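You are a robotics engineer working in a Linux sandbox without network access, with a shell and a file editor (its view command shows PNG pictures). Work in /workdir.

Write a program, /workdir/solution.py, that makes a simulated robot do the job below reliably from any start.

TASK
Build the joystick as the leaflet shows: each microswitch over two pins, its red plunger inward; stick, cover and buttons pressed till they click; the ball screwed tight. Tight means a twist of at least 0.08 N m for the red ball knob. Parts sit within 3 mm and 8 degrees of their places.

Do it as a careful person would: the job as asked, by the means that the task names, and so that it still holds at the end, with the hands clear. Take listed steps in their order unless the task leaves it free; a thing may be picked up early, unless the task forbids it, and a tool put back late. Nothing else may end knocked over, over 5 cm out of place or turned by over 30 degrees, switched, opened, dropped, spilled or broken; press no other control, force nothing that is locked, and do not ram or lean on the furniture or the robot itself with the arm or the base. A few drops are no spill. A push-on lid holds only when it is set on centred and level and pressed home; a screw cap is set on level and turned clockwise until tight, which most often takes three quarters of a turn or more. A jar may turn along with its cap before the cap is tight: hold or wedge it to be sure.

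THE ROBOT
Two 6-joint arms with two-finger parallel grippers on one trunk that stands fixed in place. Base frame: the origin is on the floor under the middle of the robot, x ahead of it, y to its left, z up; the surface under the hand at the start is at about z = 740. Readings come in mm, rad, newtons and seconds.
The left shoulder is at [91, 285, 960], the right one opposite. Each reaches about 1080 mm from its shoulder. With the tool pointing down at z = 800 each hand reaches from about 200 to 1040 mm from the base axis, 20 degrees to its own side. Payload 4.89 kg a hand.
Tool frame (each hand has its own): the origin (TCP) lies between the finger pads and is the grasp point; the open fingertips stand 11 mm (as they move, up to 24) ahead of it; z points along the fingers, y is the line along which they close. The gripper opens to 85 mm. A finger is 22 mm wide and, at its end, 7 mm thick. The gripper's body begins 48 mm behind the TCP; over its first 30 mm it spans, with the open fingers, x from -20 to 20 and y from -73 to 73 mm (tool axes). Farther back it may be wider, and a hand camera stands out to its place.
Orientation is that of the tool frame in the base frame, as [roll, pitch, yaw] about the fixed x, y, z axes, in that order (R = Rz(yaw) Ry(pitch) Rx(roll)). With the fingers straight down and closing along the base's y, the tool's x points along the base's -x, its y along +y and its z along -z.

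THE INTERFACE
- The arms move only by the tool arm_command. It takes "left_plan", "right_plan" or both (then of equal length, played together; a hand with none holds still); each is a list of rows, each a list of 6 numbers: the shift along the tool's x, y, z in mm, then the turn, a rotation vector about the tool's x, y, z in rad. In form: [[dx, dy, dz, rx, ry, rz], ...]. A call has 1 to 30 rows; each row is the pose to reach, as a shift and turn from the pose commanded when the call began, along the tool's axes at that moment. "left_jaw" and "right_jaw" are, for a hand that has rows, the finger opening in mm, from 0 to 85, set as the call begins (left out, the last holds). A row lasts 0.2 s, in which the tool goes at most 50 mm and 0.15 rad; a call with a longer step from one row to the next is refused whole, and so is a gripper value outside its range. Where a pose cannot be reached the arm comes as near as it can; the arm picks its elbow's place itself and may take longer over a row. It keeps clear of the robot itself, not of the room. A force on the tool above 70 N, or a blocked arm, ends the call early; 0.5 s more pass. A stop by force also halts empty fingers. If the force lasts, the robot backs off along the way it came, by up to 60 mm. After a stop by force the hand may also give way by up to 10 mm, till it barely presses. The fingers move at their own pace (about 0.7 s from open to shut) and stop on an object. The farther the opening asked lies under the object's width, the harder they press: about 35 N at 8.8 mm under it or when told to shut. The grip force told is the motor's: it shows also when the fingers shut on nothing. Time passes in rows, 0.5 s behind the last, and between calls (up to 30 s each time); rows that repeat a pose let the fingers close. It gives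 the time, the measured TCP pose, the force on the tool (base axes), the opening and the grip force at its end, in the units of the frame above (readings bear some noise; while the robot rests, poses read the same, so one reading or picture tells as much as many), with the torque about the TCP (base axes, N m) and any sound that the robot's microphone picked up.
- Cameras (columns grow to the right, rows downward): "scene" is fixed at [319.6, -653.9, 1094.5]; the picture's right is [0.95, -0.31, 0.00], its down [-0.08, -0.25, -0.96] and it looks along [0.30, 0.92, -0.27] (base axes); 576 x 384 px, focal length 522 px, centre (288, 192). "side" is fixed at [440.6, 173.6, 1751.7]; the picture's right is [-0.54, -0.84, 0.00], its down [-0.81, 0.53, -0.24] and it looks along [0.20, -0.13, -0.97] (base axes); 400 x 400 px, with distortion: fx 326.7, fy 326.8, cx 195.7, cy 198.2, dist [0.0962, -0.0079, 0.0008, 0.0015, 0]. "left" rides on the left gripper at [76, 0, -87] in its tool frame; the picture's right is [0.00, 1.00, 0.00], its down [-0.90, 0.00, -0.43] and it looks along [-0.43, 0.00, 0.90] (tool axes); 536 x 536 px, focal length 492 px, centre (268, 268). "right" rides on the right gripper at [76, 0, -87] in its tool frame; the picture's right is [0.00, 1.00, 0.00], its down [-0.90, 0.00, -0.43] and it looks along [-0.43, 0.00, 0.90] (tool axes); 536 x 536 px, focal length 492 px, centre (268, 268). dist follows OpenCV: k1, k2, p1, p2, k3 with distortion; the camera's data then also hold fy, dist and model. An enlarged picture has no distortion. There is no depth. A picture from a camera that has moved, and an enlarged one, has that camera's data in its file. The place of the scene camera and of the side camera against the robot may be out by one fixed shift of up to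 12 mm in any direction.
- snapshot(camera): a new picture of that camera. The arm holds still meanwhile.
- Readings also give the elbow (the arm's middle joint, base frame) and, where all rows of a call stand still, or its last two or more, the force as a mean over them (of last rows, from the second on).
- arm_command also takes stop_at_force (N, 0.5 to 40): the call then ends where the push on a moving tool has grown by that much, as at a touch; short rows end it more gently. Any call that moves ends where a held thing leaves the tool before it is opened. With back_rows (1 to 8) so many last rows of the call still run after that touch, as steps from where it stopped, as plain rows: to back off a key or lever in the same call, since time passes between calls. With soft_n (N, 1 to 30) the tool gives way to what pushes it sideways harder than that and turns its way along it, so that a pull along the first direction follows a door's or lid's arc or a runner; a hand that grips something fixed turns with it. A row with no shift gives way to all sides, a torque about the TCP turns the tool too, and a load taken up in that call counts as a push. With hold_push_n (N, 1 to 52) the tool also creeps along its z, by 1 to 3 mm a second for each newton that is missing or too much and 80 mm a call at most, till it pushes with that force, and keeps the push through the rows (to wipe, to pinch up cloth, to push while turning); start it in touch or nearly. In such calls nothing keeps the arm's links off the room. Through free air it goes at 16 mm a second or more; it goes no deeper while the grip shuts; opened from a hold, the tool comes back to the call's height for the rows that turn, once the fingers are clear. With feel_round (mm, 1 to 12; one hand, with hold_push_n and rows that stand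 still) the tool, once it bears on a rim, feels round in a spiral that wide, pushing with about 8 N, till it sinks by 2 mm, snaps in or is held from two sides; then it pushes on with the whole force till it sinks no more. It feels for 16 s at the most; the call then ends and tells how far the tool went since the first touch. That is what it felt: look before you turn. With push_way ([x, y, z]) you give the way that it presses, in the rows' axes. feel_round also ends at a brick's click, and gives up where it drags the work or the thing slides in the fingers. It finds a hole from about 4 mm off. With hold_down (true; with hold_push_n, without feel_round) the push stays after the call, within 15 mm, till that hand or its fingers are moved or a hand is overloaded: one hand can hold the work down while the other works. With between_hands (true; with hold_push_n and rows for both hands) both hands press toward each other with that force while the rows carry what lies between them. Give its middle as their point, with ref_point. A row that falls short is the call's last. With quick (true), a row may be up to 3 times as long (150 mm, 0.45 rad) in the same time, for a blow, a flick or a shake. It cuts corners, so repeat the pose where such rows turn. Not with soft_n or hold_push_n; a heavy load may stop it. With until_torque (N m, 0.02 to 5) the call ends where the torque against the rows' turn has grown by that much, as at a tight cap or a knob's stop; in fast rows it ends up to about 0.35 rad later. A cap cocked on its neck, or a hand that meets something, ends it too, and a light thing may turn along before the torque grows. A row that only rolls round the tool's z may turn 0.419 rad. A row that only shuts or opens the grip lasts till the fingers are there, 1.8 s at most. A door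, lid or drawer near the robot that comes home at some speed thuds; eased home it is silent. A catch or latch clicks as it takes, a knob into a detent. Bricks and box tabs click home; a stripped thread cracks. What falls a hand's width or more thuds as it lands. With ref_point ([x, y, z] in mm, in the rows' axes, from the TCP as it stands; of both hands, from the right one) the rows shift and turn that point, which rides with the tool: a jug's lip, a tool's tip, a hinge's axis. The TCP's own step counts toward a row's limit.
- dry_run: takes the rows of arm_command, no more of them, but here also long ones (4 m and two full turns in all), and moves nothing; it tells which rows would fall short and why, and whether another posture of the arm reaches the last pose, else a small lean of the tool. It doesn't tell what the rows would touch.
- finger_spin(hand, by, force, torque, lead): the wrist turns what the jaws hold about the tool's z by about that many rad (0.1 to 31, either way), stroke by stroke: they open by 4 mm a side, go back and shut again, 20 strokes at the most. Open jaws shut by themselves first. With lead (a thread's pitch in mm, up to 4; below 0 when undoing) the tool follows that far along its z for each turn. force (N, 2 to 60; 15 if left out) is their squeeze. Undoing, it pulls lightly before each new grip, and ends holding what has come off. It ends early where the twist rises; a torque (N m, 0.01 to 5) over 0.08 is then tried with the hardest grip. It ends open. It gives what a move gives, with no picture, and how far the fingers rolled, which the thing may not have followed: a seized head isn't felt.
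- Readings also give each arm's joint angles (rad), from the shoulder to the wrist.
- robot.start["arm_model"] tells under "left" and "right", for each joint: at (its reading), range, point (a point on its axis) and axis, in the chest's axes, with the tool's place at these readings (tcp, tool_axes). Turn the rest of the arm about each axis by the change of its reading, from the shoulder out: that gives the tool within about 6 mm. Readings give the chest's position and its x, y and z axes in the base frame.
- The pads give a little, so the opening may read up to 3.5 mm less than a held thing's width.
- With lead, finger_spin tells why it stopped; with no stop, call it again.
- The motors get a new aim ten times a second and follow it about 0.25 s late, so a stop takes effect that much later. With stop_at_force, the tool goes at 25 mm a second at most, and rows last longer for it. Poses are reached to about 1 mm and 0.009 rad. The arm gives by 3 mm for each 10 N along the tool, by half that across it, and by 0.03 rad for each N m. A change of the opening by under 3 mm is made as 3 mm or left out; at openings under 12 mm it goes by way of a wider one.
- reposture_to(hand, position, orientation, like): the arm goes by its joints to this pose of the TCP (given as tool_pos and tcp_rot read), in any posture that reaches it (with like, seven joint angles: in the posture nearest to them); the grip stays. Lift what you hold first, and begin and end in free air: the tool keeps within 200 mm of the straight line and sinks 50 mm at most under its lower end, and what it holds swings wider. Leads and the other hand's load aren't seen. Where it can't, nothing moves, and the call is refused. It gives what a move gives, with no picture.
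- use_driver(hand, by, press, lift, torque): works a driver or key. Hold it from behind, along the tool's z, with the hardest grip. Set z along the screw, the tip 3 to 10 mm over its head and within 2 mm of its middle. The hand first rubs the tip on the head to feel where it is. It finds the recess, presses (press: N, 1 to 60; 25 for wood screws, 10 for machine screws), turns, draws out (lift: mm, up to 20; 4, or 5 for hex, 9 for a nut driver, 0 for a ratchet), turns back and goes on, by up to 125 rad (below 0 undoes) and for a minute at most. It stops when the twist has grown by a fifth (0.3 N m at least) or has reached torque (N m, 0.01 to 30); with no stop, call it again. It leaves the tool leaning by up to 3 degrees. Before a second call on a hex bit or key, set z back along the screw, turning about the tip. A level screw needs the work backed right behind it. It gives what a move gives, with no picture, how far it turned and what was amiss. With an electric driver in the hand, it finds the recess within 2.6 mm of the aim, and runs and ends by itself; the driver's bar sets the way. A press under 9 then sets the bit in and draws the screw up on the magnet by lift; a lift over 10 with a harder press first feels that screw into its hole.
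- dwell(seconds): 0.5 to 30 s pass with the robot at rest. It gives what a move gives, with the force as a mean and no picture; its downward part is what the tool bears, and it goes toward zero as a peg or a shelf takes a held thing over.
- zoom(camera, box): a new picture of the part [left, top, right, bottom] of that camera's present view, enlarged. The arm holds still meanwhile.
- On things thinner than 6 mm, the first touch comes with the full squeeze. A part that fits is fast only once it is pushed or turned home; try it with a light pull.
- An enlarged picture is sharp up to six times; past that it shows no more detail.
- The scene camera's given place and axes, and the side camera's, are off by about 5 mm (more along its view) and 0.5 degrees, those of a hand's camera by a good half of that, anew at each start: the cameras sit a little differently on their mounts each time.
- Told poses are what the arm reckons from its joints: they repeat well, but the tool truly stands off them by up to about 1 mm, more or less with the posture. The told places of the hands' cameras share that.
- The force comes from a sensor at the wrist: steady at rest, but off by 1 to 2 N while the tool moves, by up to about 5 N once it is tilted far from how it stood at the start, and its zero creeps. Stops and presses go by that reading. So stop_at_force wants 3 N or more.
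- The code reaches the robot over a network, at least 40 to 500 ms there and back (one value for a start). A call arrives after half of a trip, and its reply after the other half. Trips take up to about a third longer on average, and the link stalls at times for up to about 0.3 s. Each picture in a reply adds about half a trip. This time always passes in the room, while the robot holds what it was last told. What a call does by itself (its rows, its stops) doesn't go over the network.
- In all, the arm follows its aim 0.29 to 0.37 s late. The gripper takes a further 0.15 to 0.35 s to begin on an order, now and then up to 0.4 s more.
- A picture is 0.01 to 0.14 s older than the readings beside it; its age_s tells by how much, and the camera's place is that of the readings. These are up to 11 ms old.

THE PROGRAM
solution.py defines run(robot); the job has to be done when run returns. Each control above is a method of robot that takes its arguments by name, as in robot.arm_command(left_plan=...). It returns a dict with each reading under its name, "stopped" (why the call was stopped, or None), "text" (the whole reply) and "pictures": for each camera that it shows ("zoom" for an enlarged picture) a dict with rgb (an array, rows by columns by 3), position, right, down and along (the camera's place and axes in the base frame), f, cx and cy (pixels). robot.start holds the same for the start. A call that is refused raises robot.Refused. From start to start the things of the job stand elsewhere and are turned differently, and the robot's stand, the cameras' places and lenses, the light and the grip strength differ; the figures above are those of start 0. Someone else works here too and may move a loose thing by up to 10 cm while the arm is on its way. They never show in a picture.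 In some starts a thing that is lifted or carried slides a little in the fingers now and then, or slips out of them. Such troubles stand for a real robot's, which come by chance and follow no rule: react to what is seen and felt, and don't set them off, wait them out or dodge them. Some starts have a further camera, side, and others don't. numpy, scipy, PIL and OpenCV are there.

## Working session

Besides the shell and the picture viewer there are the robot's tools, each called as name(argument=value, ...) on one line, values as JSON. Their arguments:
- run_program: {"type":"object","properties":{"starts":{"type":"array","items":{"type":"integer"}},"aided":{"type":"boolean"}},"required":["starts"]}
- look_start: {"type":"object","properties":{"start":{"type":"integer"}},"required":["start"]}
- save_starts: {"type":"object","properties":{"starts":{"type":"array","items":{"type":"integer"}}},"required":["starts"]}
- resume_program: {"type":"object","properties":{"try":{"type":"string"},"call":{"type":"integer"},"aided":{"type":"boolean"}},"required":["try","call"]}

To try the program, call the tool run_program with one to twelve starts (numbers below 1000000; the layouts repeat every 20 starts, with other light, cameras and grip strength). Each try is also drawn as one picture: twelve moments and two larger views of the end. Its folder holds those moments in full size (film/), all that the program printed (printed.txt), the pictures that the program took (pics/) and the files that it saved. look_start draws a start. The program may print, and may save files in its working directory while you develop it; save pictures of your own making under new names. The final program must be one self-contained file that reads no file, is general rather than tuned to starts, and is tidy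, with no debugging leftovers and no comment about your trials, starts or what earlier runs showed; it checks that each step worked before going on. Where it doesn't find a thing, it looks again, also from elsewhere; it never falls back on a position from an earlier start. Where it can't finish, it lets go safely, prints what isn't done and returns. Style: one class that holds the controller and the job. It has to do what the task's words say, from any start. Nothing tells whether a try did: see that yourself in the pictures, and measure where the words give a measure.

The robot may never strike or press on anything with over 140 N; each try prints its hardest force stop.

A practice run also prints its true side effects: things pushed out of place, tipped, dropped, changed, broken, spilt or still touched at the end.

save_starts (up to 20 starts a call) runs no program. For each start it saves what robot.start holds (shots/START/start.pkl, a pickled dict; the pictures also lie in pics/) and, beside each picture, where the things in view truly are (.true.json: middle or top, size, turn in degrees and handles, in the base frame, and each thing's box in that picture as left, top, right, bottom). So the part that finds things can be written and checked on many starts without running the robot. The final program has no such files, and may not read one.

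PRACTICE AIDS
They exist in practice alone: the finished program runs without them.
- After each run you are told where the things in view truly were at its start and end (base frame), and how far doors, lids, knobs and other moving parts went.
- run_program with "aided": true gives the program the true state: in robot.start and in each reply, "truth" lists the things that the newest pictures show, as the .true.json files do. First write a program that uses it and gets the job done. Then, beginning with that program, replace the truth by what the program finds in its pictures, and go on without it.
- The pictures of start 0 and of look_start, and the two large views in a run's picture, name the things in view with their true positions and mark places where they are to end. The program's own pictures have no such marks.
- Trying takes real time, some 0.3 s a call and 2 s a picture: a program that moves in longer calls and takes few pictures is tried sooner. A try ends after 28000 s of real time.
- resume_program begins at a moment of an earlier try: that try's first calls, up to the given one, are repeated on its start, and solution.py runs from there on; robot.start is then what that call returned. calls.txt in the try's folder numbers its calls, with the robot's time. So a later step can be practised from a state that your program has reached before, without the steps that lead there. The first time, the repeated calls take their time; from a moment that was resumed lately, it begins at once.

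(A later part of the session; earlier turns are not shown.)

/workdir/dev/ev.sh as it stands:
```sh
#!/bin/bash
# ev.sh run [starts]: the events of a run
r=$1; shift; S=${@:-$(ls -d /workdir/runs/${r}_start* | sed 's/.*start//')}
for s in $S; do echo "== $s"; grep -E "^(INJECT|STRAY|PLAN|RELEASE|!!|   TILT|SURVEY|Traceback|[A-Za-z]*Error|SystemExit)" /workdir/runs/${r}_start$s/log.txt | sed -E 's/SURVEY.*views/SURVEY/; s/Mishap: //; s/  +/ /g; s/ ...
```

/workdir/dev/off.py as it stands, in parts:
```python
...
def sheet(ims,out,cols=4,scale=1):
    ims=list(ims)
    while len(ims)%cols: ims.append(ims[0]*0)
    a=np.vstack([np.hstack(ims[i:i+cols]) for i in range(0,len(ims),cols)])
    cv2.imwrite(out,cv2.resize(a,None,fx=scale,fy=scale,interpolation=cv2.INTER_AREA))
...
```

run_program(starts=[49,42,44,57,58,59], aided=true)

```text
start 49: the program ran to its end; ended at 980 s after 399 calls; force stops 0; side effects: none; picture: runs/024_start49/film.png
truly, at the start (base frame, mm): joystick base middle [537.0, 70.0, 761.0], turned -90.0 degrees; microswitch middle [446.0, -137.0, 745.0], turned 111.0 degrees; microswitch middle [431.0, -238.0, 745.0], turned 13.0 degrees; microswitch middle [367.0, 133.0, 745.0], turned 79.0 degrees; microswitch middle [642.0, -18.0, 745.0], turned -74.0 degrees; yellow gate plate middle [648.0, 106.0, 744.0], turned -97.0 degrees; white dust washer middle [616.0, -157.0, 746.0], turned -21.0 degrees; steel stick middle [639.0, 197.0, 778.0], turned -1.0 degrees; joystick cover middle [434.0, 256.0, 764.0], turned -97.0 degrees; red fire button middle [415.0, 85.0, 755.0], turned 9.0 degrees; red fire button middle [694.0, -31.0, 755.0], turned -67.0 degrees; red ball knob middle [460.0, -47.0, 758.0], turned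 -4.0 degrees; pink stick holder middle [563.0, -64.0, 747.0], turned -90.0 degrees; black memory pack middle [525.0, -295.0, 753.0], turned -4.0 degrees; white mailer left inner wall middle [495.0, -391.0, 741.0], turned to 0.0 degrees (shut 90.0, open 0.0); joystick leaflet middle [858.0, 91.0, 873.0], turned -91.0 degrees
truly, at the end (base frame, mm): joystick base middle [536.0, 69.0, 761.0], turned -90.0 degrees; microswitch middle [544.0, 89.0, 766.0], turned -179.0 degrees; microswitch middle [525.0, 49.0, 766.0], turned 0.0 degrees; microswitch middle [554.0, 60.0, 766.0], turned 90.0 degrees; microswitch middle [514.0, 79.0, 766.0], turned -90.0 degrees; yellow gate plate middle [534.0, 69.0, 775.0], turned -90.0 degrees; white dust washer middle [534.0, 69.0, 806.0], turned -6.0 degrees; steel stick middle [534.0, 69.0, 791.0], turned 176.0 degrees; joystick cover middle [534.0, 69.0, 776.0], turned -90.0 degrees; red fire button middle [572.0, 117.0, 785.0], turned 9.0 degrees; red fire button middle [572.0, 21.0, 785.0], turned -82.0 degrees; red ball knob middle [534.0, 69.0, 837.0], turned -9.0 degrees; pink stick holder middle [563.0, -64.0, 747.0], turned -90.0 degrees; joystick leaflet middle [858.0, 91.0, 873.0], turned -91.0 degrees; black memory pack middle [525.0, -295.0, 753.0], turned -4.0 degrees
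truly, parts that move: white mailer left inner wall turns from 90 (shut) to 0 (open) degrees: 0 at the start, 0 to 0 on the way, 0 at the end; white mailer left front ear turns from 90 (shut) to 0 (open) degrees: -0 at the start, -0 to -0 on the way, -0 at the end; white mailer left outer wall turns from 90 (shut) to 0 (open) degrees: -0 at the start, -0 to -0 on the way, -0 at the end; white mailer left wall top turns from 90 (shut) to 0 (open) degrees: 0 at the start, 0 to 0 on the way, 0 at the end; white mailer front wall turns from 90 (shut) to 0 (open) degrees: 0 at the start, 0 to 0 on the way, 0 at the end; white mailer left lid wing turns from 90 (shut) to 0 (open) degrees: 0 at the start, 0 to 0 on the way, 0 at the end; white mailer left back ear turns from 90 (shut) to 0 (open) degrees: 0 at the start, 0 to 0 on the way, 0 at the end
43 Mishap: the switch is not where it was.
122 Mishap: the stick slipped out.
169 Mishap: there is no room to grip the stick.
399 built 11 calls 399 t 980.4 wall 995 MB 518

start 42: the program ran to its end; ended at 849 s after 361 calls; force stops 0; side effects: none; picture: runs/024_start42/film.png
truly, at the start (base frame, mm): joystick base middle [538.0, 21.0, 761.0], turned -171.0 degrees; microswitch middle [562.0, -211.0, 745.0], turned 179.0 degrees; microswitch middle [403.0, -270.0, 745.0], turned -34.0 degrees; microswitch middle [699.0, -2.0, 745.0], turned 58.0 degrees; microswitch middle [636.0, -306.0, 745.0], turned 37.0 degrees; yellow gate plate middle [691.0, -175.0, 744.0], turned 86.0 degrees; white dust washer middle [584.0, 157.0, 746.0], turned 137.0 degrees; steel stick middle [480.0, -229.0, 778.0], turned -27.0 degrees; joystick cover middle [476.0, 179.0, 764.0], turned -89.0 degrees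; red fire button middle [695.0, 172.0, 755.0], turned 16.0 degrees; red fire button middle [771.0, 239.0, 755.0], turned 33.0 degrees; red ball knob middle [660.0, -75.0, 758.0], turned -45.0 degrees; pink stick holder middle [613.0, -164.0, 747.0], turned -90.0 degrees; black memory pack middle [575.0, -395.0, 753.0], turned -4.0 degrees; joystick leaflet middle [923.0, -41.0, 873.0], turned -79.0 degrees; white mailer left inner wall middle [545.0, -491.0, 741.0], turned to 0.0 degrees (shut 90.0, open 0.0)
truly, at the end (base frame, mm): joystick base middle [538.0, 21.0, 761.0], turned -172.0 degrees; microswitch middle [544.0, 44.0, 766.0], turned -173.0 degrees; microswitch middle [531.0, 2.0, 766.0], turned 7.0 degrees; microswitch middle [516.0, 29.0, 766.0], turned -82.0 degrees; microswitch middle [559.0, 16.0, 766.0], turned 98.0 degrees; yellow gate plate middle [537.0, 22.0, 775.0], turned 8.0 degrees; white dust washer middle [538.0, 22.0, 806.0], turned 133.0 degrees; steel stick middle [538.0, 23.0, 791.0], turned 4.0 degrees; joystick cover middle [538.0, 23.0, 776.0], turned -172.0 degrees; red fire button middle [591.0, -8.0, 785.0], turned 8.0 degrees; red fire button middle [495.0, -22.0, 785.0], turned 11.0 degrees; red ball knob middle [538.0, 23.0, 837.0], turned -26.0 degrees; brass thumb nut middle [550.0, 563.0, 746.0], turned 90.0 degrees; pink stick holder middle [613.0, -164.0, 747.0], turned -90.0 degrees; brass thumb nut middle [612.0, 563.0, 746.0], turned 90.0 degrees; holding bar middle [640.0, 627.0, 758.0], turned -90.0 degrees
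truly, parts that move: white mailer left inner wall turns from 90 (shut) to 0 (open) degrees: 0 at the start, 0 to 0 on the way, 0 at the end; white mailer left wall top turns from 90 (shut) to 0 (open) degrees: 0 at the start, 0 to 0 on the way, 0 at the end; white mailer left outer wall turns from 90 (shut) to 0 (open) degrees: -0 at the start, -0 to -0 on the way, -0 at the end; white mailer left lid wing turns from 90 (shut) to 0 (open) degrees: 0 at the start, 0 to 0 on the way, 0 at the end
108 Mishap: the stick slipped out.
361 built 11 calls 361 t 849.0 wall 870 MB 527

start 44: the program ran to its end; ended at 564 s after 222 calls; force stops 0; side effects: js stick is still touched; picture: runs/024_start44/film.png
truly, at the start (base frame, mm): joystick base middle [504.0, 52.0, 761.0], turned 96.0 degrees; microswitch middle [522.0, -133.0, 745.0], turned -121.0 degrees; microswitch middle [393.0, -105.0, 745.0], turned 83.0 degrees; microswitch middle [383.0, -212.0, 745.0], turned -76.0 degrees; microswitch middle [402.0, 206.0, 745.0], turned 5.0 degrees; yellow gate plate middle [655.0, 128.0, 744.0], turned -73.0 degrees; white dust washer middle [460.0, -181.0, 746.0], turned 120.0 degrees; steel stick middle [401.0, 11.0, 778.0], turned 105.0 degrees; joystick cover middle [539.0, 289.0, 764.0], turned 79.0 degrees; red fire button middle [585.0, -132.0, 755.0], turned -111.0 degrees; red fire button middle [551.0, 172.0, 755.0], turned 61.0 degrees; red ball knob middle [478.0, -62.0, 758.0], turned 161.0 degrees; black memory pack middle [525.0, -295.0, 753.0], turned -4.0 degrees; white mailer left inner wall middle [495.0, -391.0, 741.0], turned to 0.0 degrees (shut 90.0, open 0.0); white mailer left wall top middle [495.0, -420.0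, 741.0], turned to 0.0 degrees (shut 90.0, open 0.0); white mailer left outer wall middle [495.0, -450.0, 741.0], turned to -0.0 degrees (shut 90.0, open 0.0)
truly, at the end (base frame, mm): joystick base middle [503.0, 52.0, 761.0], turned 96.0 degrees; microswitch middle [512.0, 73.0, 766.0], turned -176.0 degrees; microswitch middle [498.0, 32.0, 766.0], turned 7.0 degrees; microswitch middle [526.0, 45.0, 766.0], turned 96.0 degrees; microswitch middle [485.0, 60.0, 766.0], turned -84.0 degrees; yellow gate plate middle [655.0, 128.0, 744.0], turned -73.0 degrees; white dust washer middle [460.0, -181.0, 746.0], turned 120.0 degrees; steel stick middle [411.0, 171.0, 960.0], turned -72.0 degrees; joystick cover middle [539.0, 289.0, 764.0], turned 79.0 degrees; red fire button middle [585.0, -132.0, 755.0], turned -111.0 degrees; red fire button middle [551.0, 172.0, 755.0], turned 61.0 degrees; red ball knob middle [478.0, -62.0, 758.0], turned 161.0 degrees; white mailer left front ear middle [413.0, -455.0, 741.0], turned to -0.0 degrees (shut 90.0, open 0.0); white mailer left outer wall middle [495.0, -450.0, 741.0], turned to -0.0 degrees (shut 90.0, open 0.0); white mailer left wall top middle [495.0, -420.0, 741.0], turned to 0.0 degrees (shut 90.0, open 0.0); white mailer front wall middle [412.0, -570.0, 741.0], turned to 0.0 degrees (shut 90.0, open 0.0)
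truly, parts that move: white mailer left inner wall turns from 90 (shut) to 0 (open) degrees: 0 at the start, 0 to 0 on the way, 0 at the end; white mailer left wall top turns from 90 (shut) to 0 (open) degrees: 0 at the start, 0 to 0 on the way, 0 at the end; white mailer left outer wall turns from 90 (shut) to 0 (open) degrees: -0 at the start, -0 to -0 on the way, -0 at the end; white mailer left front ear turns from 90 (shut) to 0 (open) degrees: -0 at the start, -0 to -0 on the way, -0 at the end; white mailer front wall turns from 90 (shut) to 0 (open) degrees: 0 at the start, 0 to 0 on the way, 0 at the end; white mailer left lid wing turns from 90 (shut) to 0 (open) degrees: 0 at the start, 0 to 0 on the way, 0 at the end; white mailer left back ear turns from 90 (shut) to 0 (open) degrees: 0 at the start, 0 to 0 on the way, 0 at the end
110 Mishap: the stick slipped out.
215 Mishap: the arm was stopped on its way.
216 Mishap: the arm was stopped on its way.
217 Mishap: the arm was stopped on its way.
218 Mishap: the arm was stopped on its way.
219 Mishap: the arm was stopped on its way.
220 Mishap: the arm was stopped on its way.
222 Not built in: stick, plate, cover, button, button, washer, ball
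222 built 4 calls 222 t 563.7 wall 515 MB 520

start 57: the program ran to its end; ended at 863 s after 331 calls; force stops 0; side effects: none; picture: runs/024_start57/film.png
truly, at the start (base frame, mm): joystick base middle [632.0, -69.0, 761.0], turned -100.0 degrees; microswitch middle [586.0, -275.0, 745.0], turned -174.0 degrees; microswitch middle [462.0, -4.0, 745.0], turned 117.0 degrees; microswitch middle [471.0, -71.0, 745.0], turned 110.0 degrees; microswitch middle [740.0, -165.0, 745.0], turned 89.0 degrees; yellow gate plate middle [769.0, -34.0, 744.0], turned -104.0 degrees; white dust washer middle [700.0, -348.0, 746.0], turned -51.0 degrees; steel stick middle [584.0, -335.0, 778.0], turned -100.0 degrees; joystick cover middle [584.0, 163.0, 764.0], turned 176.0 degrees; red fire button middle [780.0, 84.0, 755.0], turned 50.0 degrees; red fire button middle [729.0, 70.0, 755.0], turned -10.0 degrees; red ball knob middle [497.0, -212.0, 758.0], turned 88.0 degrees; pink stick holder middle [663.0, -214.0, 747.0], turned -90.0 degrees; black memory pack middle [625.0, -445.0, 753.0], turned -4.0 degrees; white mailer left inner wall middle [595.0, -541.0, 741.0], turned to 0.0 degrees (shut 90.0, open 0.0); joystick leaflet middle [962.0, -41.0, 873.0], turned -100.0 degrees
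truly, at the end (base frame, mm): joystick base middle [632.0, -69.0, 761.0], turned -101.0 degrees; microswitch middle [648.0, -82.0, 766.0], turned 79.0 degrees; microswitch middle [643.0, -51.0, 766.0], turned 168.0 degrees; microswitch middle [612.0, -56.0, 766.0], turned -101.0 degrees; microswitch middle [617.0, -87.0, 766.0], turned -12.0 degrees; yellow gate plate middle [630.0, -69.0, 775.0], turned -100.0 degrees; white dust washer middle [630.0, -69.0, 806.0], turned -33.0 degrees; steel stick middle [630.0, -69.0, 791.0], turned -105.0 degrees; joystick cover middle [630.0, -69.0, 776.0], turned -101.0 degrees; red fire button middle [658.0, -123.0, 785.0], turned 39.0 degrees; red fire button middle [676.0, -29.0, 785.0], turned -21.0 degrees; red ball knob middle [630.0, -69.0, 837.0], turned 104.0 degrees; pink stick holder middle [663.0, -214.0, 747.0], turned -90.0 degrees; brass thumb nut middle [600.0, 513.0, 746.0], turned 90.0 degrees; brass thumb nut middle [662.0, 513.0, 746.0], turned 90.0 degrees; joystick leaflet middle [962.0, -41.0, 873.0], turned -100.0 degrees
truly, parts that move: white mailer left inner wall turns from 90 (shut) to 0 (open) degrees: 0 at the start, 0 to 0 on the way, 0 at the end; white mailer left front ear turns from 90 (shut) to 0 (open) degrees: -0 at the start, -0 to -0 on the way, -0 at the end; white mailer left wall top turns from 90 (shut) to 0 (open) degrees: 0 at the start, 0 to 0 on the way, 0 at the end
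122 Mishap: the stick slipped out.
331 built 11 calls 331 t 862.5 wall 790 MB 519

start 58: the program ran to its end; ended at 1593 s after 522 calls; force stops 0; side effects: none; picture: runs/024_start58/film.png
truly, at the start (base frame, mm): joystick base middle [531.0, 65.0, 761.0], turned -91.0 degrees; microswitch middle [519.0, -171.0, 745.0], turned -29.0 degrees; microswitch middle [497.0, -77.0, 745.0], turned 88.0 degrees; microswitch middle [408.0, -86.0, 745.0], turned -163.0 degrees; microswitch middle [387.0, 108.0, 745.0], turned -115.0 degrees; yellow gate plate middle [671.0, 24.0, 744.0], turned -102.0 degrees; white dust washer middle [583.0, -143.0, 746.0], turned 145.0 degrees; steel stick middle [423.0, -5.0, 778.0], turned -140.0 degrees; joystick cover middle [521.0, 357.0, 764.0], turned 9.0 degrees; red fire button middle [613.0, 201.0, 755.0], turned 150.0 degrees; red fire button middle [406.0, 299.0, 755.0], turned 177.0 degrees; red ball knob middle [549.0, 181.0, 758.0], turned 131.0 degrees; joystick leaflet middle [840.0, 121.0, 873.0], turned -84.0 degrees; black memory pack middle [525.0, -295.0, 753.0], turned -4.0 degrees; pink stick holder middle [563.0, -64.0, 747.0], turned -90.0 degrees; white mailer left inner wall middle [495.0, -391.0, 741.0], turned to 0.0 degrees (shut 90.0, open 0.0)
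truly, at the end (base frame, mm): joystick base middle [531.0, 64.0, 761.0], turned -91.0 degrees; microswitch middle [519.0, 44.0, 766.0], turned -1.0 degrees; microswitch middle [549.0, 55.0, 766.0], turned 89.0 degrees; microswitch middle [540.0, 84.0, 766.0], turned 180.0 degrees; microswitch middle [510.0, 74.0, 766.0], turned -92.0 degrees; yellow gate plate middle [529.0, 64.0, 775.0], turned -91.0 degrees; white dust washer middle [530.0, 64.0, 806.0], turned 156.0 degrees; steel stick middle [529.0, 64.0, 791.0], turned -5.0 degrees; joystick cover middle [529.0, 64.0, 776.0], turned -91.0 degrees; red fire button middle [566.0, 15.0, 785.0], turned 119.0 degrees; red fire button middle [568.0, 111.0, 785.0], turned 163.0 degrees; red ball knob middle [529.0, 64.0, 837.0], turned -174.0 degrees; pink stick holder middle [563.0, -64.0, 747.0], turned -90.0 degrees; white mailer left front ear middle [413.0, -455.0, 741.0], turned to -0.0 degrees (shut 90.0, open 0.0); white mailer left outer wall middle [495.0, -450.0, 741.0], turned to -0.0 degrees (shut 90.0, open 0.0); white mailer left wall top middle [495.0, -420.0, 741.0], turned to 0.0 degrees (shut 90.0, open 0.0)
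truly, parts that move: white mailer left inner wall turns from 90 (shut) to 0 (open) degrees: 0 at the start, 0 to 0 on the way, 0 at the end; white mailer left front ear turns from 90 (shut) to 0 (open) degrees: -0 at the start, -0 to -0 on the way, -0 at the end; white mailer left outer wall turns from 90 (shut) to 0 (open) degrees: -0 at the start, -0 to -0 on the way, -0 at the end; white mailer left wall top turns from 90 (shut) to 0 (open) degrees: 0 at the start, 0 to 0 on the way, 0 at the end; white mailer left lid wing turns from 90 (shut) to 0 (open) degrees: 0 at the start, 0 to 0 on the way, 0 at the end; white mailer left back ear turns from 90 (shut) to 0 (open) degrees: 0 at the start, 0 to 0 on the way, 0 at the end; white mailer lid turns from 90 (shut) to 0 (open) degrees: -0 at the start, -0 to -0 on the way, -0 at the end; white mailer tuck flap turns from 90 (shut) to 0 (open) degrees: -0 at the start, -0 to -0 on the way, -0 at the end
107 Mishap: the stick slipped out.
209 Mishap: no stick is to be seen.
338 Mishap: the button slipped out.
370 Mishap: the button slipped out.
522 built 11 calls 522 t 1592.7 wall 1630 MB 679

start 59: the program ran to its end; ended at 1636 s after 435 calls; force stops 0; side effects: none; picture: runs/024_start59/film.png
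truly, at the start (base frame, mm): joystick base middle [700.0, -29.0, 761.0], turned 146.0 degrees; microswitch middle [496.0, -170.0, 745.0], turned 97.0 degrees; microswitch middle [546.0, -94.0, 745.0], turned -7.0 degrees; microswitch middle [581.0, 24.0, 745.0], turned 91.0 degrees; microswitch middle [658.0, -321.0, 745.0], turned 28.0 degrees; yellow gate plate middle [837.0, -287.0, 744.0], turned 129.0 degrees; white dust washer middle [514.0, 20.0, 746.0], turned -133.0 degrees; steel stick middle [463.0, -86.0, 778.0], turned 3.0 degrees; joystick cover middle [649.0, 186.0, 764.0], turned -3.0 degrees; red fire button middle [787.0, 127.0, 755.0], turned 125.0 degrees; red fire button middle [772.0, 230.0, 755.0], turned -39.0 degrees; red ball knob middle [560.0, -156.0, 758.0], turned -116.0 degrees; brass thumb nut middle [662.0, 563.0, 746.0], turned 90.0 degrees; brass thumb nut middle [600.0, 563.0, 746.0], turned 90.0 degrees; pink stick holder middle [663.0, -164.0, 747.0], turned -90.0 degrees; holding bar middle [690.0, 627.0, 758.0], turned -90.0 degrees
truly, at the end (base frame, mm): joystick base middle [700.0, -29.0, 761.0], turned 146.0 degrees; microswitch middle [690.0, -8.0, 766.0], turned -123.0 degrees; microswitch middle [682.0, -38.0, 766.0], turned -34.0 degrees; microswitch middle [721.0, -16.0, 766.0], turned 146.0 degrees; microswitch middle [712.0, -46.0, 766.0], turned 54.0 degrees; yellow gate plate middle [837.0, -287.0, 744.0], turned 129.0 degrees; white dust washer middle [514.0, 20.0, 746.0], turned -133.0 degrees; steel stick middle [115.0, 214.0, 50.0], turned 152.0 degrees; joystick cover middle [649.0, 186.0, 764.0], turned -3.0 degrees; red fire button middle [787.0, 127.0, 755.0], turned 125.0 degrees; red fire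 button middle [772.0, 230.0, 755.0], turned -39.0 degrees; red ball knob middle [481.0, -110.0, 758.0], turned -126.0 degrees; white mailer left front ear middle [513.0, -555.0, 741.0], turned to -0.0 degrees (shut 90.0, open 0.0); white mailer front wall middle [512.0, -670.0, 741.0], turned to 0.0 degrees (shut 90.0, open 0.0); white mailer left outer wall middle [595.0, -550.0, 741.0], turned to -0.0 degrees (shut 90.0, open 0.0); white mailer left wall top middle [595.0, -520.0, 741.0], turned to 0.0 degrees (shut 90.0, open 0.0)
truly, parts that move: white mailer left front ear turns from 90 (shut) to 0 (open) degrees: -0 at the start, -0 to -0 on the way, -0 at the end; white mailer left inner wall turns from 90 (shut) to 0 (open) degrees: 0 at the start, 0 to 0 on the way, 0 at the end; white mailer left wall top turns from 90 (shut) to 0 (open) degrees: 0 at the start, 0 to 0 on the way, 0 at the end; white mailer left outer wall turns from 90 (shut) to 0 (open) degrees: -0 at the start, -0 to -0 on the way, -0 at the end; white mailer front wall turns from 90 (shut) to 0 (open) degrees: 0 at the start, 0 to 0 on the way, 0 at the end; white mailer left lid wing turns from 90 (shut) to 0 (open) degrees: 0 at the start, 0 to 0 on the way, 0 at the end; white mailer left back ear turns from 90 (shut) to 0 (open) degrees: 0 at the start, 0 to 0 on the way, 0 at the end; white mailer tuck flap turns from 90 (shut) to 0 (open) degrees: -0 at the start, -0 to -0 on the way, -0 at the end
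48 Mishap: the switch slipped out.
146 Mishap: the stick slipped out.
192 Mishap: the stick is not where it was put.
238 Mishap: no stick is to be seen.
279 Mishap: no stick is to be seen.
327 Mishap: no stick is to be seen.
381 Mishap: no stick is to be seen.
434 Mishap: no stick is to be seen.
435 Not built in: stick, plate, cover, button, button, washer, ball
435 built 4 calls 435 t 1636.3 wall 1955 MB 672
```

```bash
cd /workdir; N=34 dev/ev.sh 024 44 59 58 49 | uniq | grep -v "^SURVEY" | cut -c1-130 | head -130
```

```text
== 44
INJECT slip stick 2 3
!! the stick slipped out.
 TILT steel stick [419.0, 90.0, 748.0] 96
STRAY 129 stick [504 52 760] 62s -> [495.6 38.4 777.3] lean 95 sup 0.32
STRAY 135 stick [414 72 754] 14s -> [418.4 89.8 747.3] lean 97 sup 0.81
PLAN stick lean 97 (left, 20, 6, tilt 27)
RELEASE stick lean 26 tool 45 [399 206 815]
 TILT steel stick [432.0, 123.0, 748.0] 96
STRAY 153 stick [409 180 823] 27s -> [431.1 123.4 747.5] lean 97 sup 0.83
STRAY 159 stick [429 121 747] 6s -> [430.8 123.3 747.9] lean 96 sup 0.79
PLAN stick lean 96 (left, 20, 6, tilt 26)
RELEASE stick lean 25 tool 45 [399 206 814]
 TILT steel stick [436.0, 131.0, 748.0] 96
STRAY 176 stick [409 181 823] 6s -> [434.4 131.2 748 ] lean 95 sup 0.86
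STRAY 182 stick [433 128 748] 7s -> [435.1 131.4 747.6] lean 97 sup 0.80
PLAN stick lean 97 (left, 20, 12, tilt 27)
RELEASE stick lean 26 tool 44 [399 206 803]
 TILT steel stick [418.0, 131.0, 748.0] 96
STRAY 199 stick [409 181 812] 4s -> [417.3 132.1 748 ] lean 97 sup 0.83
STRAY 205 stick [418 129 748] 6s -> [417.4 131.8 748 ] lean 96 sup 0.85
PLAN stick lean 96 (left, 20, 12, tilt 26)
!! the arm was stopped on its way.
!! Not built in: stick, plate, cover, button, button, washer, ball
!! built 4 calls 222 t 563.7 wall 515 MB 520
== 59
!! the switch slipped out.
STRAY 67 switch [ 491 -151 745] 3s -> [ 491.1 -151.4 744.9] lean 1 sup 0.98
INJECT slip stick 6 7
!! the stick slipped out.
 TILT steel stick [587.0, -109.0, 748.0] 96
STRAY 165 stick [701 -26 760] 64s -> [701.4 -35.9 783.2] lean 88 sup 0.32
STRAY 171 stick [596 -90 754] 10s -> [ 586.7 -108 747.7] lean 97 sup 0.77
PLAN stick lean 97 (right, 20, 12, tilt 27)
RELEASE stick lean 0 tool 70 [ 466 -110 790]
 TILT steel stick [204.0, -58.0, 53.0] 95
 TILT steel stick [204.0, -56.0, 53.0] 95
 TILT steel stick [203.0, -54.0, 53.0] 95
STRAY 188 stick [468 -89 810] 25s -> [ 491.6 -116.9 755.1] lean 112 sup 0.14
!! the stick is not where it was put.
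 TILT steel stick [199.0, -42.0, 53.0] 95
 TILT steel stick [198.0, -41.0, 53.0] 95
 TILT steel stick [197.0, -38.0, 53.0] 95
 TILT steel stick [197.0, -37.0, 53.0] 95
 TILT steel stick [196.0, -35.0, 53.0] 95
 TILT steel stick [196.0, -34.0, 53.0] 95
 TILT steel stick [195.0, -31.0, 53.0] 95
 TILT steel stick [194.0, -28.0, 53.0] 95
 TILT steel stick [192.0, -23.0, 53.0] 95
 TILT steel stick [192.0, -21.0, 53.0] 95
 TILT steel stick [191.0, -19.0, 53.0] 95
STRAY 210 stick [ 478 -108 754] 24s -> [ 491.8 -100.4 754.2] lean 110 sup 0.13
 TILT steel stick [186.0, -5.0, 53.0] 95
 TILT steel stick [185.0, -4.0, 53.0] 95
 TILT steel stick [185.0, -2.0, 53.0] 95
STRAY 216 stick [ 538 -530 754] 25s -> [ 576.8 -497.6 758.5] lean 114 sup 0.00
== 58
INJECT slip stick 6 7
!! the stick slipped out.
STRAY 126 stick [658 -8 754] 55s -> [686 30.1 745.1] lean 89 sup 0.20
STRAY 133 stick [529 66 760] 65s -> [516.6 53.7 774.8] lean 106 sup 0.32
STRAY 139 stick [548 180 754] 34s -> [554.2 166.8 758.2] lean 92 sup 0.21
STRAY 145 stick [477 64 781] 41s -> [514 60.5 778.7] lean 107 sup 0.32
STRAY 151 stick [511 59 778] 38s -> [510.3 52.4 780.9] lean 111 sup 0.35
STRAY 157 plate [672 23 744] 3s -> [671.2 23.8 744.3] lean 1 sup 1.00
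STRAY 163 cover [529 66 760] 31s -> [527.6 65.4 763.4] lean 0 sup 0.28
STRAY 169 cover [522 356 762] 3s -> [521.3 356.7 763.9] lean 0 sup 0.99
STRAY 175 button [550 180 754] 26s -> [548.7 180.5 759 ] lean 138 sup 0.27
STRAY 181 button [529 66 760] 24s -> [566.1 14.5 776.4] lean 161 sup 0.29
STRAY 187 button [614 200 757] 4s -> [612.9 200.7 754.5] lean 1 sup 0.95
STRAY 193 button [406 299 758] 4s -> [406 298.7 754.9] lean 1 sup 0.94
STRAY 199 ball [529 66 760] 42s -> [569.1 13.9 776 ] lean 56 sup 0.22
STRAY 205 ball [550 180 758] 7s -> [548.8 181.3 756.9] lean 0 sup 0.93
!! no stick is to be seen.
STRAY 227 stick [806 -58 754] 24s -> [815.9 -15.9 746.2] lean 97 sup 0.00
STRAY 233 stick [ 664 -460 754] 26s -> [ 694.5 -480.2 752.2] lean 105 sup 0.00
STRAY 240 stick [482 122 781] 32s -> [512.1 74 790.7] lean 58 sup 0.38
STRAY 246 stick [509 73 793] 36s -> [489.8 39.9 798.7] lean 0 sup 0.91
PLAN stick lean 0 (left, 10, 12, tilt 0)
RELEASE stick lean 0 tool 0 [395 90 805]
STRAY 264 stick [395 90 781] 5s -> [395 89.2 778 ] lean 0 sup 0.97
!! the button slipped out.
STRAY 357 button [402 295 758] 4s -> [401.5 295.1 754.6] lean 1 sup 0.94
!! the button slipped out.
 TILT red fire button [646.0, 76.0, 755.0] 180
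STRAY 389 button [648 76 754] 7s -> [646.3 76.2 755.6] lean 180 sup 0.76
== 49
!! the switch is not where it was.
INJECT slip stick 4 5
!! the stick slipped out.
 TILT steel stick [571.0, 63.0, 769.0] 96
STRAY 141 stick [534 70 760] 15s -> [571 63.6 769.2] lean 96 sup 0.79
STRAY 147 stick [571 60 769] 12s -> [571.1 63.8 769 ] lean 97 sup 0.81
PLAN stick lean 97 None
PLAN drag stick (array([571., 60., 800]), array([ 66., -75., 0])) 1s
 TILT steel stick [574.0, 62.0, 769.0] 96
STRAY 159 stick [629 -5 733] 59s -> [573.6 24 766.8] lean 76 sup 0.36
STRAY 165 stick [574 27 768] 8s -> [574 62.2 768.3] lean 97 sup 0.81
PLAN stick lean 97 None
PLAN drag plate None 2s
PLAN plate lean 0 None
PLAN drag plate None 2s
!! there is no room to grip the stick.
STRAY 187 stick [629 -5 733] 35s -> [575.6 19.4 767.8] lean 77 sup 0.33
STRAY 193 stick [576 23 769] 8s -> [573.9 62.2 768.7] lean 96 sup 0.84
PLAN stick lean 96 (right, 20, 6, tilt 21)
RELEASE stick lean 95 tool 20 [ 474 -123 773]
 TILT steel stick [478.0, -147.0, 748.0] 96
STRAY 211 stick [ 478 -149 748] 5s -> [ 477.2 -146.4 747.2] lean 97 sup 0.74
PLAN stick lean 97 (right, 20, 12, tilt 27)
RELEASE stick lean 1 tool 70 [ 414 -158 761]
STRAY 230 stick [ 418 -138 781] 7s -> [ 418.3 -137.3 777.7] lean 0 sup 0.99
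!! built 11 calls 399 t 980.4 wall 995 MB 518
```

```bash
cd /workdir; tail -32 runs/024_start44/log.txt | cut -c1-420; echo; awk '/^PLAN stick/{f=1} f' runs/024_start59/log.txt | cut -c1-330 | head -24
```

```text
208 t526 l arm 13 {'left_jaw': 85.0} pos [399.8, 93.3, 889.6] y63 tilt0 err [-0.0, 0.4, -0.4] F [0.6, 0.1, 0.6] Tz 0.0 gap 85.2  
STRAY 205 stick [418. 129. 748.] 6s -> [417.4 131.8 748. ] lean 96 sup 0.85
-- shift [] wall 481
PLAN stick lean 96 ('left', 20, 12, 'tilt 26')
210 t536 l arm 11 {'left_jaw': 32.0} pos [418.9, 95.5, 869.8] y95 tilt27 err [-0.1, -0.5, -0.2] F [0.4, -0.1, -0.7] Tz 0.04 gap 32.0  
211 t538 l arm 6  pos [416.8, 127.6, 807.1] y95 tilt26 err [-0.3, 0.4, -0.1] F [0.9, -1.1, -0.2] Tz 0.07 gap 32.0  
212 t542 l arm 14 {'stop_at_force': 6.0} pos [416.3, 145.5, 770.0] y95 tilt26 err [0.4, 0.1, -0.5] F [0.4, -1.2, -0.6] Tz 0.04 gap 32.0  
213 t544 l arm 1 {'left_jaw': 10.0} pos [416.3, 145.5, 770.1] y95 tilt26 err [0.4, 0.1, -0.4] F [0.5, -1.3, -0.9] Tz 0.05 gap 20.0  
-- put_down [] wall 491
214 t546 l arm 2  pos [416.4, 145.5, 803.5] y95 tilt26 err [0.5, 0.1, -0.3] F [0.8, -1.0, -1.2] Tz 0.05 gap 20.0  
215 t550 l arm 17  pos [403.2, 193.7, 803.9] y109 tilt52 err [3.8, -11.3, 0.1] F [-0.3, -0.3, 0.9] Tz 0.01 gap 20.0  
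!! Mishap: the arm was stopped on its way.
-- put_down [] wall 496
216 t552 l arm 5  pos [403.1, 193.7, 803.6] y109 tilt52 err [3.7, -11.3, -0.3] F [0.1, -0.7, 0.8] Tz -0.02 gap 20.0  
!! Mishap: the arm was stopped on its way.
-- put_down [] wall 498
217 t554 l arm 5  pos [403.1, 193.7, 803.6] y109 tilt52 err [3.7, -11.3, 0.0] F [-0.1, -0.4, 1.3] Tz -0.02 gap 20.0  
!! Mishap: the arm was stopped on its way.
-- put_down [] wall 501
218 t556 l arm 5  pos [403.1, 193.7, 803.6] y109 tilt52 err [3.7, -11.3, 0.0] F [0.0, -0.5, 1.2] Tz -0.03 gap 20.0  
!! Mishap: the arm was stopped on its way.
-- put_down [] wall 504
219 t558 l arm 5  pos [403.1, 193.7, 803.6] y109 tilt52 err [3.7, -11.3, 0.0] F [-0.1, -0.7, 1.1] Tz 0.0 gap 20.0  
!! Mishap: the arm was stopped on its way.
-- put_down [] wall 506
220 t560 l arm 5  pos [403.1, 193.7, 803.6] y109 tilt52 err [3.7, -11.3, 0.0] F [0.1, -0.6, 1.0] Tz -0.02 gap 20.0  
!! Mishap: the arm was stopped on its way.
-- put_down [] wall 509
221 t562 l arm 5  pos [403.2, 193.7, 803.6] y109 tilt52 err [3.8, -11.3, 0.0] F [-0.2, -0.6, 0.9] Tz 0.01 gap 20.0  
222 t564 l arm 4  pos [402.2, 194.3, 950.2] y109 tilt52 err [-1.0, 0.6, 0.2] F [-0.1, 0.0, 0.6] Tz -0.04 gap 20.0  
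!! Not built in: stick, plate, cover, button, button, washer, ball
!! built 4 calls 222 t 563.7 wall 515 MB 520

PLAN stick lean 97 ('right', 20, 12, 'tilt 27')
176 t365 r arm 13 {'right_jaw': 32.0} pos [574.9, -143.6, 869.8] y60 tilt27 err [0.5, 0.1, -0.2] F [-1.5, -2.1, -1.2] Tz -0.02 gap 32.0  
177 t367 r arm 6  pos [587.8, -114.1, 807.0] y60 tilt27 err [0.5, -0.0, 0.2] F [-1.4, -0.9, -1.2] Tz -0.01 gap 32.0  
178 t370 r arm 14 {'stop_at_force': 6.0} pos [595.1, -96.5, 770.0] y60 tilt27 err [0.3, 0.3, 0.0] F [-1.2, -1.2, -0.4] Tz 0.0 gap 32.0  
179 t372 r arm 1 {'right_jaw': 10.0} pos [595.2, -96.5, 770.1] y60 tilt27 err [0.4, 0.3, 0.1] F [-1.3, -0.8, 0.0] Tz -0.03 gap 20.0  
-- put_down [] wall 379
180 t374 r arm 3  pos [594.8, -96.5, 818.3] y60 tilt27 err [0.0, 0.3, -0.1] F [-1.3, -1.2, -1.7] Tz -0.03 gap 20.0  
181 t380 r arm 30  pos [465.9, -110.3, 818.5] y-95 tilt47 err [0.6, 0.1, 0.1] F [-2.1, -2.7, -1.3] Tz -0.11 gap 20.0  
182 t382 r arm 5  pos [465.6, -110.5, 818.1] y-95 tilt70 err [0.3, -0.1, -0.3] F [-1.5, -2.8, -1.4] Tz -0.05 gap 20.0  
183 t385 r arm 13 {'stop_at_force': 6.0} pos [465.8, -109.9, 789.6] y-95 tilt70 err [0.5, 0.5, 22.3] F [-2.3, -3.5, 0.8] Tz -0.12 gap 20.0 stopped in row 10 (right hand): TOUCH 
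RELEASE stick lean 0 tool 70 [ 466. -110.  790.]
184 t387 r arm 1 {'right_jaw': 28.0} pos [465.7, -109.9, 789.7] y-95 tilt70 err [0.4, 0.5, 0.1] F [-1.8, -3.7, -0.6] Tz -0.08 gap 28.0  ['heard: thud']
185 t389 r arm 7  pos [462.8, -144.5, 802.1] y-95 tilt70 err [0.5, 0.3, -0.0] F [-1.6, -2.4, -0.7] Tz -0.08 gap 28.0  
186 t390 r arm 2  pos [462.0, -145.0, 869.6] y-95 tilt70 err [-0.3, -0.2, -0.4] F [-1.3, -2.8, -2.0] Tz -0.02 gap 28.0  
187 t394 r arm 17 {'right_jaw': 85.0} pos [449.0, -54.1, 890.0] y-62 tilt0 err [0.2, 0.2, 0.0] F [0.1, -0.8, -0.1] Tz -0.01 gap 85.2  
   TILT steel stick [204.0, -58.0, 53.0] 95
189 t398 r arm 13 {'right_jaw': 85.0} pos [431.9, -105.7, 889.9] y24 tilt0 err [0.6, 0.2, -0.1] F [0.6, -0.4, -0.5] Tz -0.01 gap 85.2  
   TILT steel stick [204.0, -56.0, 53.0] 95
191 t401 r arm 13 {'right_jaw': 85.0} pos [482.3, -127.0, 890.1] y110 tilt0 err [0.7, 0.0, 0.1] F [0.3, -0.5, -0.4] Tz -0.02 gap 85.2  
   TILT steel stick [203.0, -54.0, 53.0] 95
STRAY 188 stick [468. -89. 810.] 25s -> [ 491.6 -116.9  755.1] lean 112 sup 0.14
!! Mishap: the stick is not where it was put.
193 t425 r arm 18 {'left_jaw': 85.0, 'right_jaw': 85.0} pos [578.5, -197.3, 1150.0] y-0 tilt15 err [0.6, 0.1, 0.2] F [1.0, -0.7, -0.8] Tz -0.04 gap 85.2  
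   TILT steel stick [199.0, -42.0, 53.0] 95
```

```bash
cd /workdir; grep "^SURVEY" runs/024_start59/log.txt | cut -c1-420 | head -4; grep -c . runs/024_start59/calls.txt; cd dev;  OMP_NUM_THREADS=1 python3 - <<'E'
from off import *
ims=[cv2.imread(f'/workdir/runs/024_start59/v{n:03d}.png') for n in (149,152,173,188,190,192)]
sheet(ims,'/tmp/m.png',3,.7)
E
grep -rn "dry_run" /workdir/runs/*/calls.txt | head -3; grep -l dry_run /workdir/runs/*/solution.py /workdir/dev/*.py | head
```

```text
SURVEY base [703.61 -23.95] 146 [('washer', [514.0, 18.0], 1.0), ('holder', [666.0, -161.0], 1.0), ('plate', [842.0, -285.0], 0.92), ('switch', [665.0, -318.0], 0.89), ('button', [777.0, 229.0], 0.84), ('cover', [653.0, 185.0], 0.83), ('switch', [552.0, -93.0], 0.83), ('switch', [584.0, 25.0], 0.82), ('button', [791.0, 124.0], 0.8), ('stick', [465.0, -85.0], 0.74), ('switch', [499.0, -164.0], 0.72), ('pack', [628.0, 
SURVEY base [701.2  -29.04] 146 [('washer', [514.0, 20.0], 1.0), ('holder', [662.0, -163.0], 1.0), ('plate', [837.0, -286.0], 1.0), ('switch', [583.0, 29.0], 0.98), ('cover', [650.0, 185.0], 0.96), ('switch', [549.0, -96.0], 0.89), ('stick', [462.0, -86.0], 0.86), ('button', [773.0, 229.0], 0.84), ('ball', [559.0, -156.0], 0.82), ('button', [787.0, 126.0], 0.78), ('pack', [626.0, -394.0], 0.66)] views 10 missing {'sw
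SURVEY base [701.38 -27.02] 146 [('washer', [514.0, 20.0], 1.0), ('holder', [662.0, -163.0], 1.0), ('plate', [836.0, -286.0], 1.0), ('cover', [650.0, 185.0], 0.97), ('ball', [558.0, -155.0], 0.84), ('button', [774.0, 229.0], 0.83), ('button', [787.0, 125.0], 0.79), ('pack', [624.0, -394.0], 0.67)] views 10 missing {'stick': 1}
SURVEY base [701.49 -29.08] 146 [('washer', [514.0, 20.0], 1.0), ('holder', [662.0, -163.0], 1.0), ('plate', [837.0, -286.0], 1.0), ('cover', [650.0, 185.0], 0.98), ('button', [773.0, 229.0], 0.84), ('button', [787.0, 125.0], 0.79), ('pack', [624.0, -394.0], 0.66)] views 10 missing {'stick': 1, 'ball': 1}
435
```

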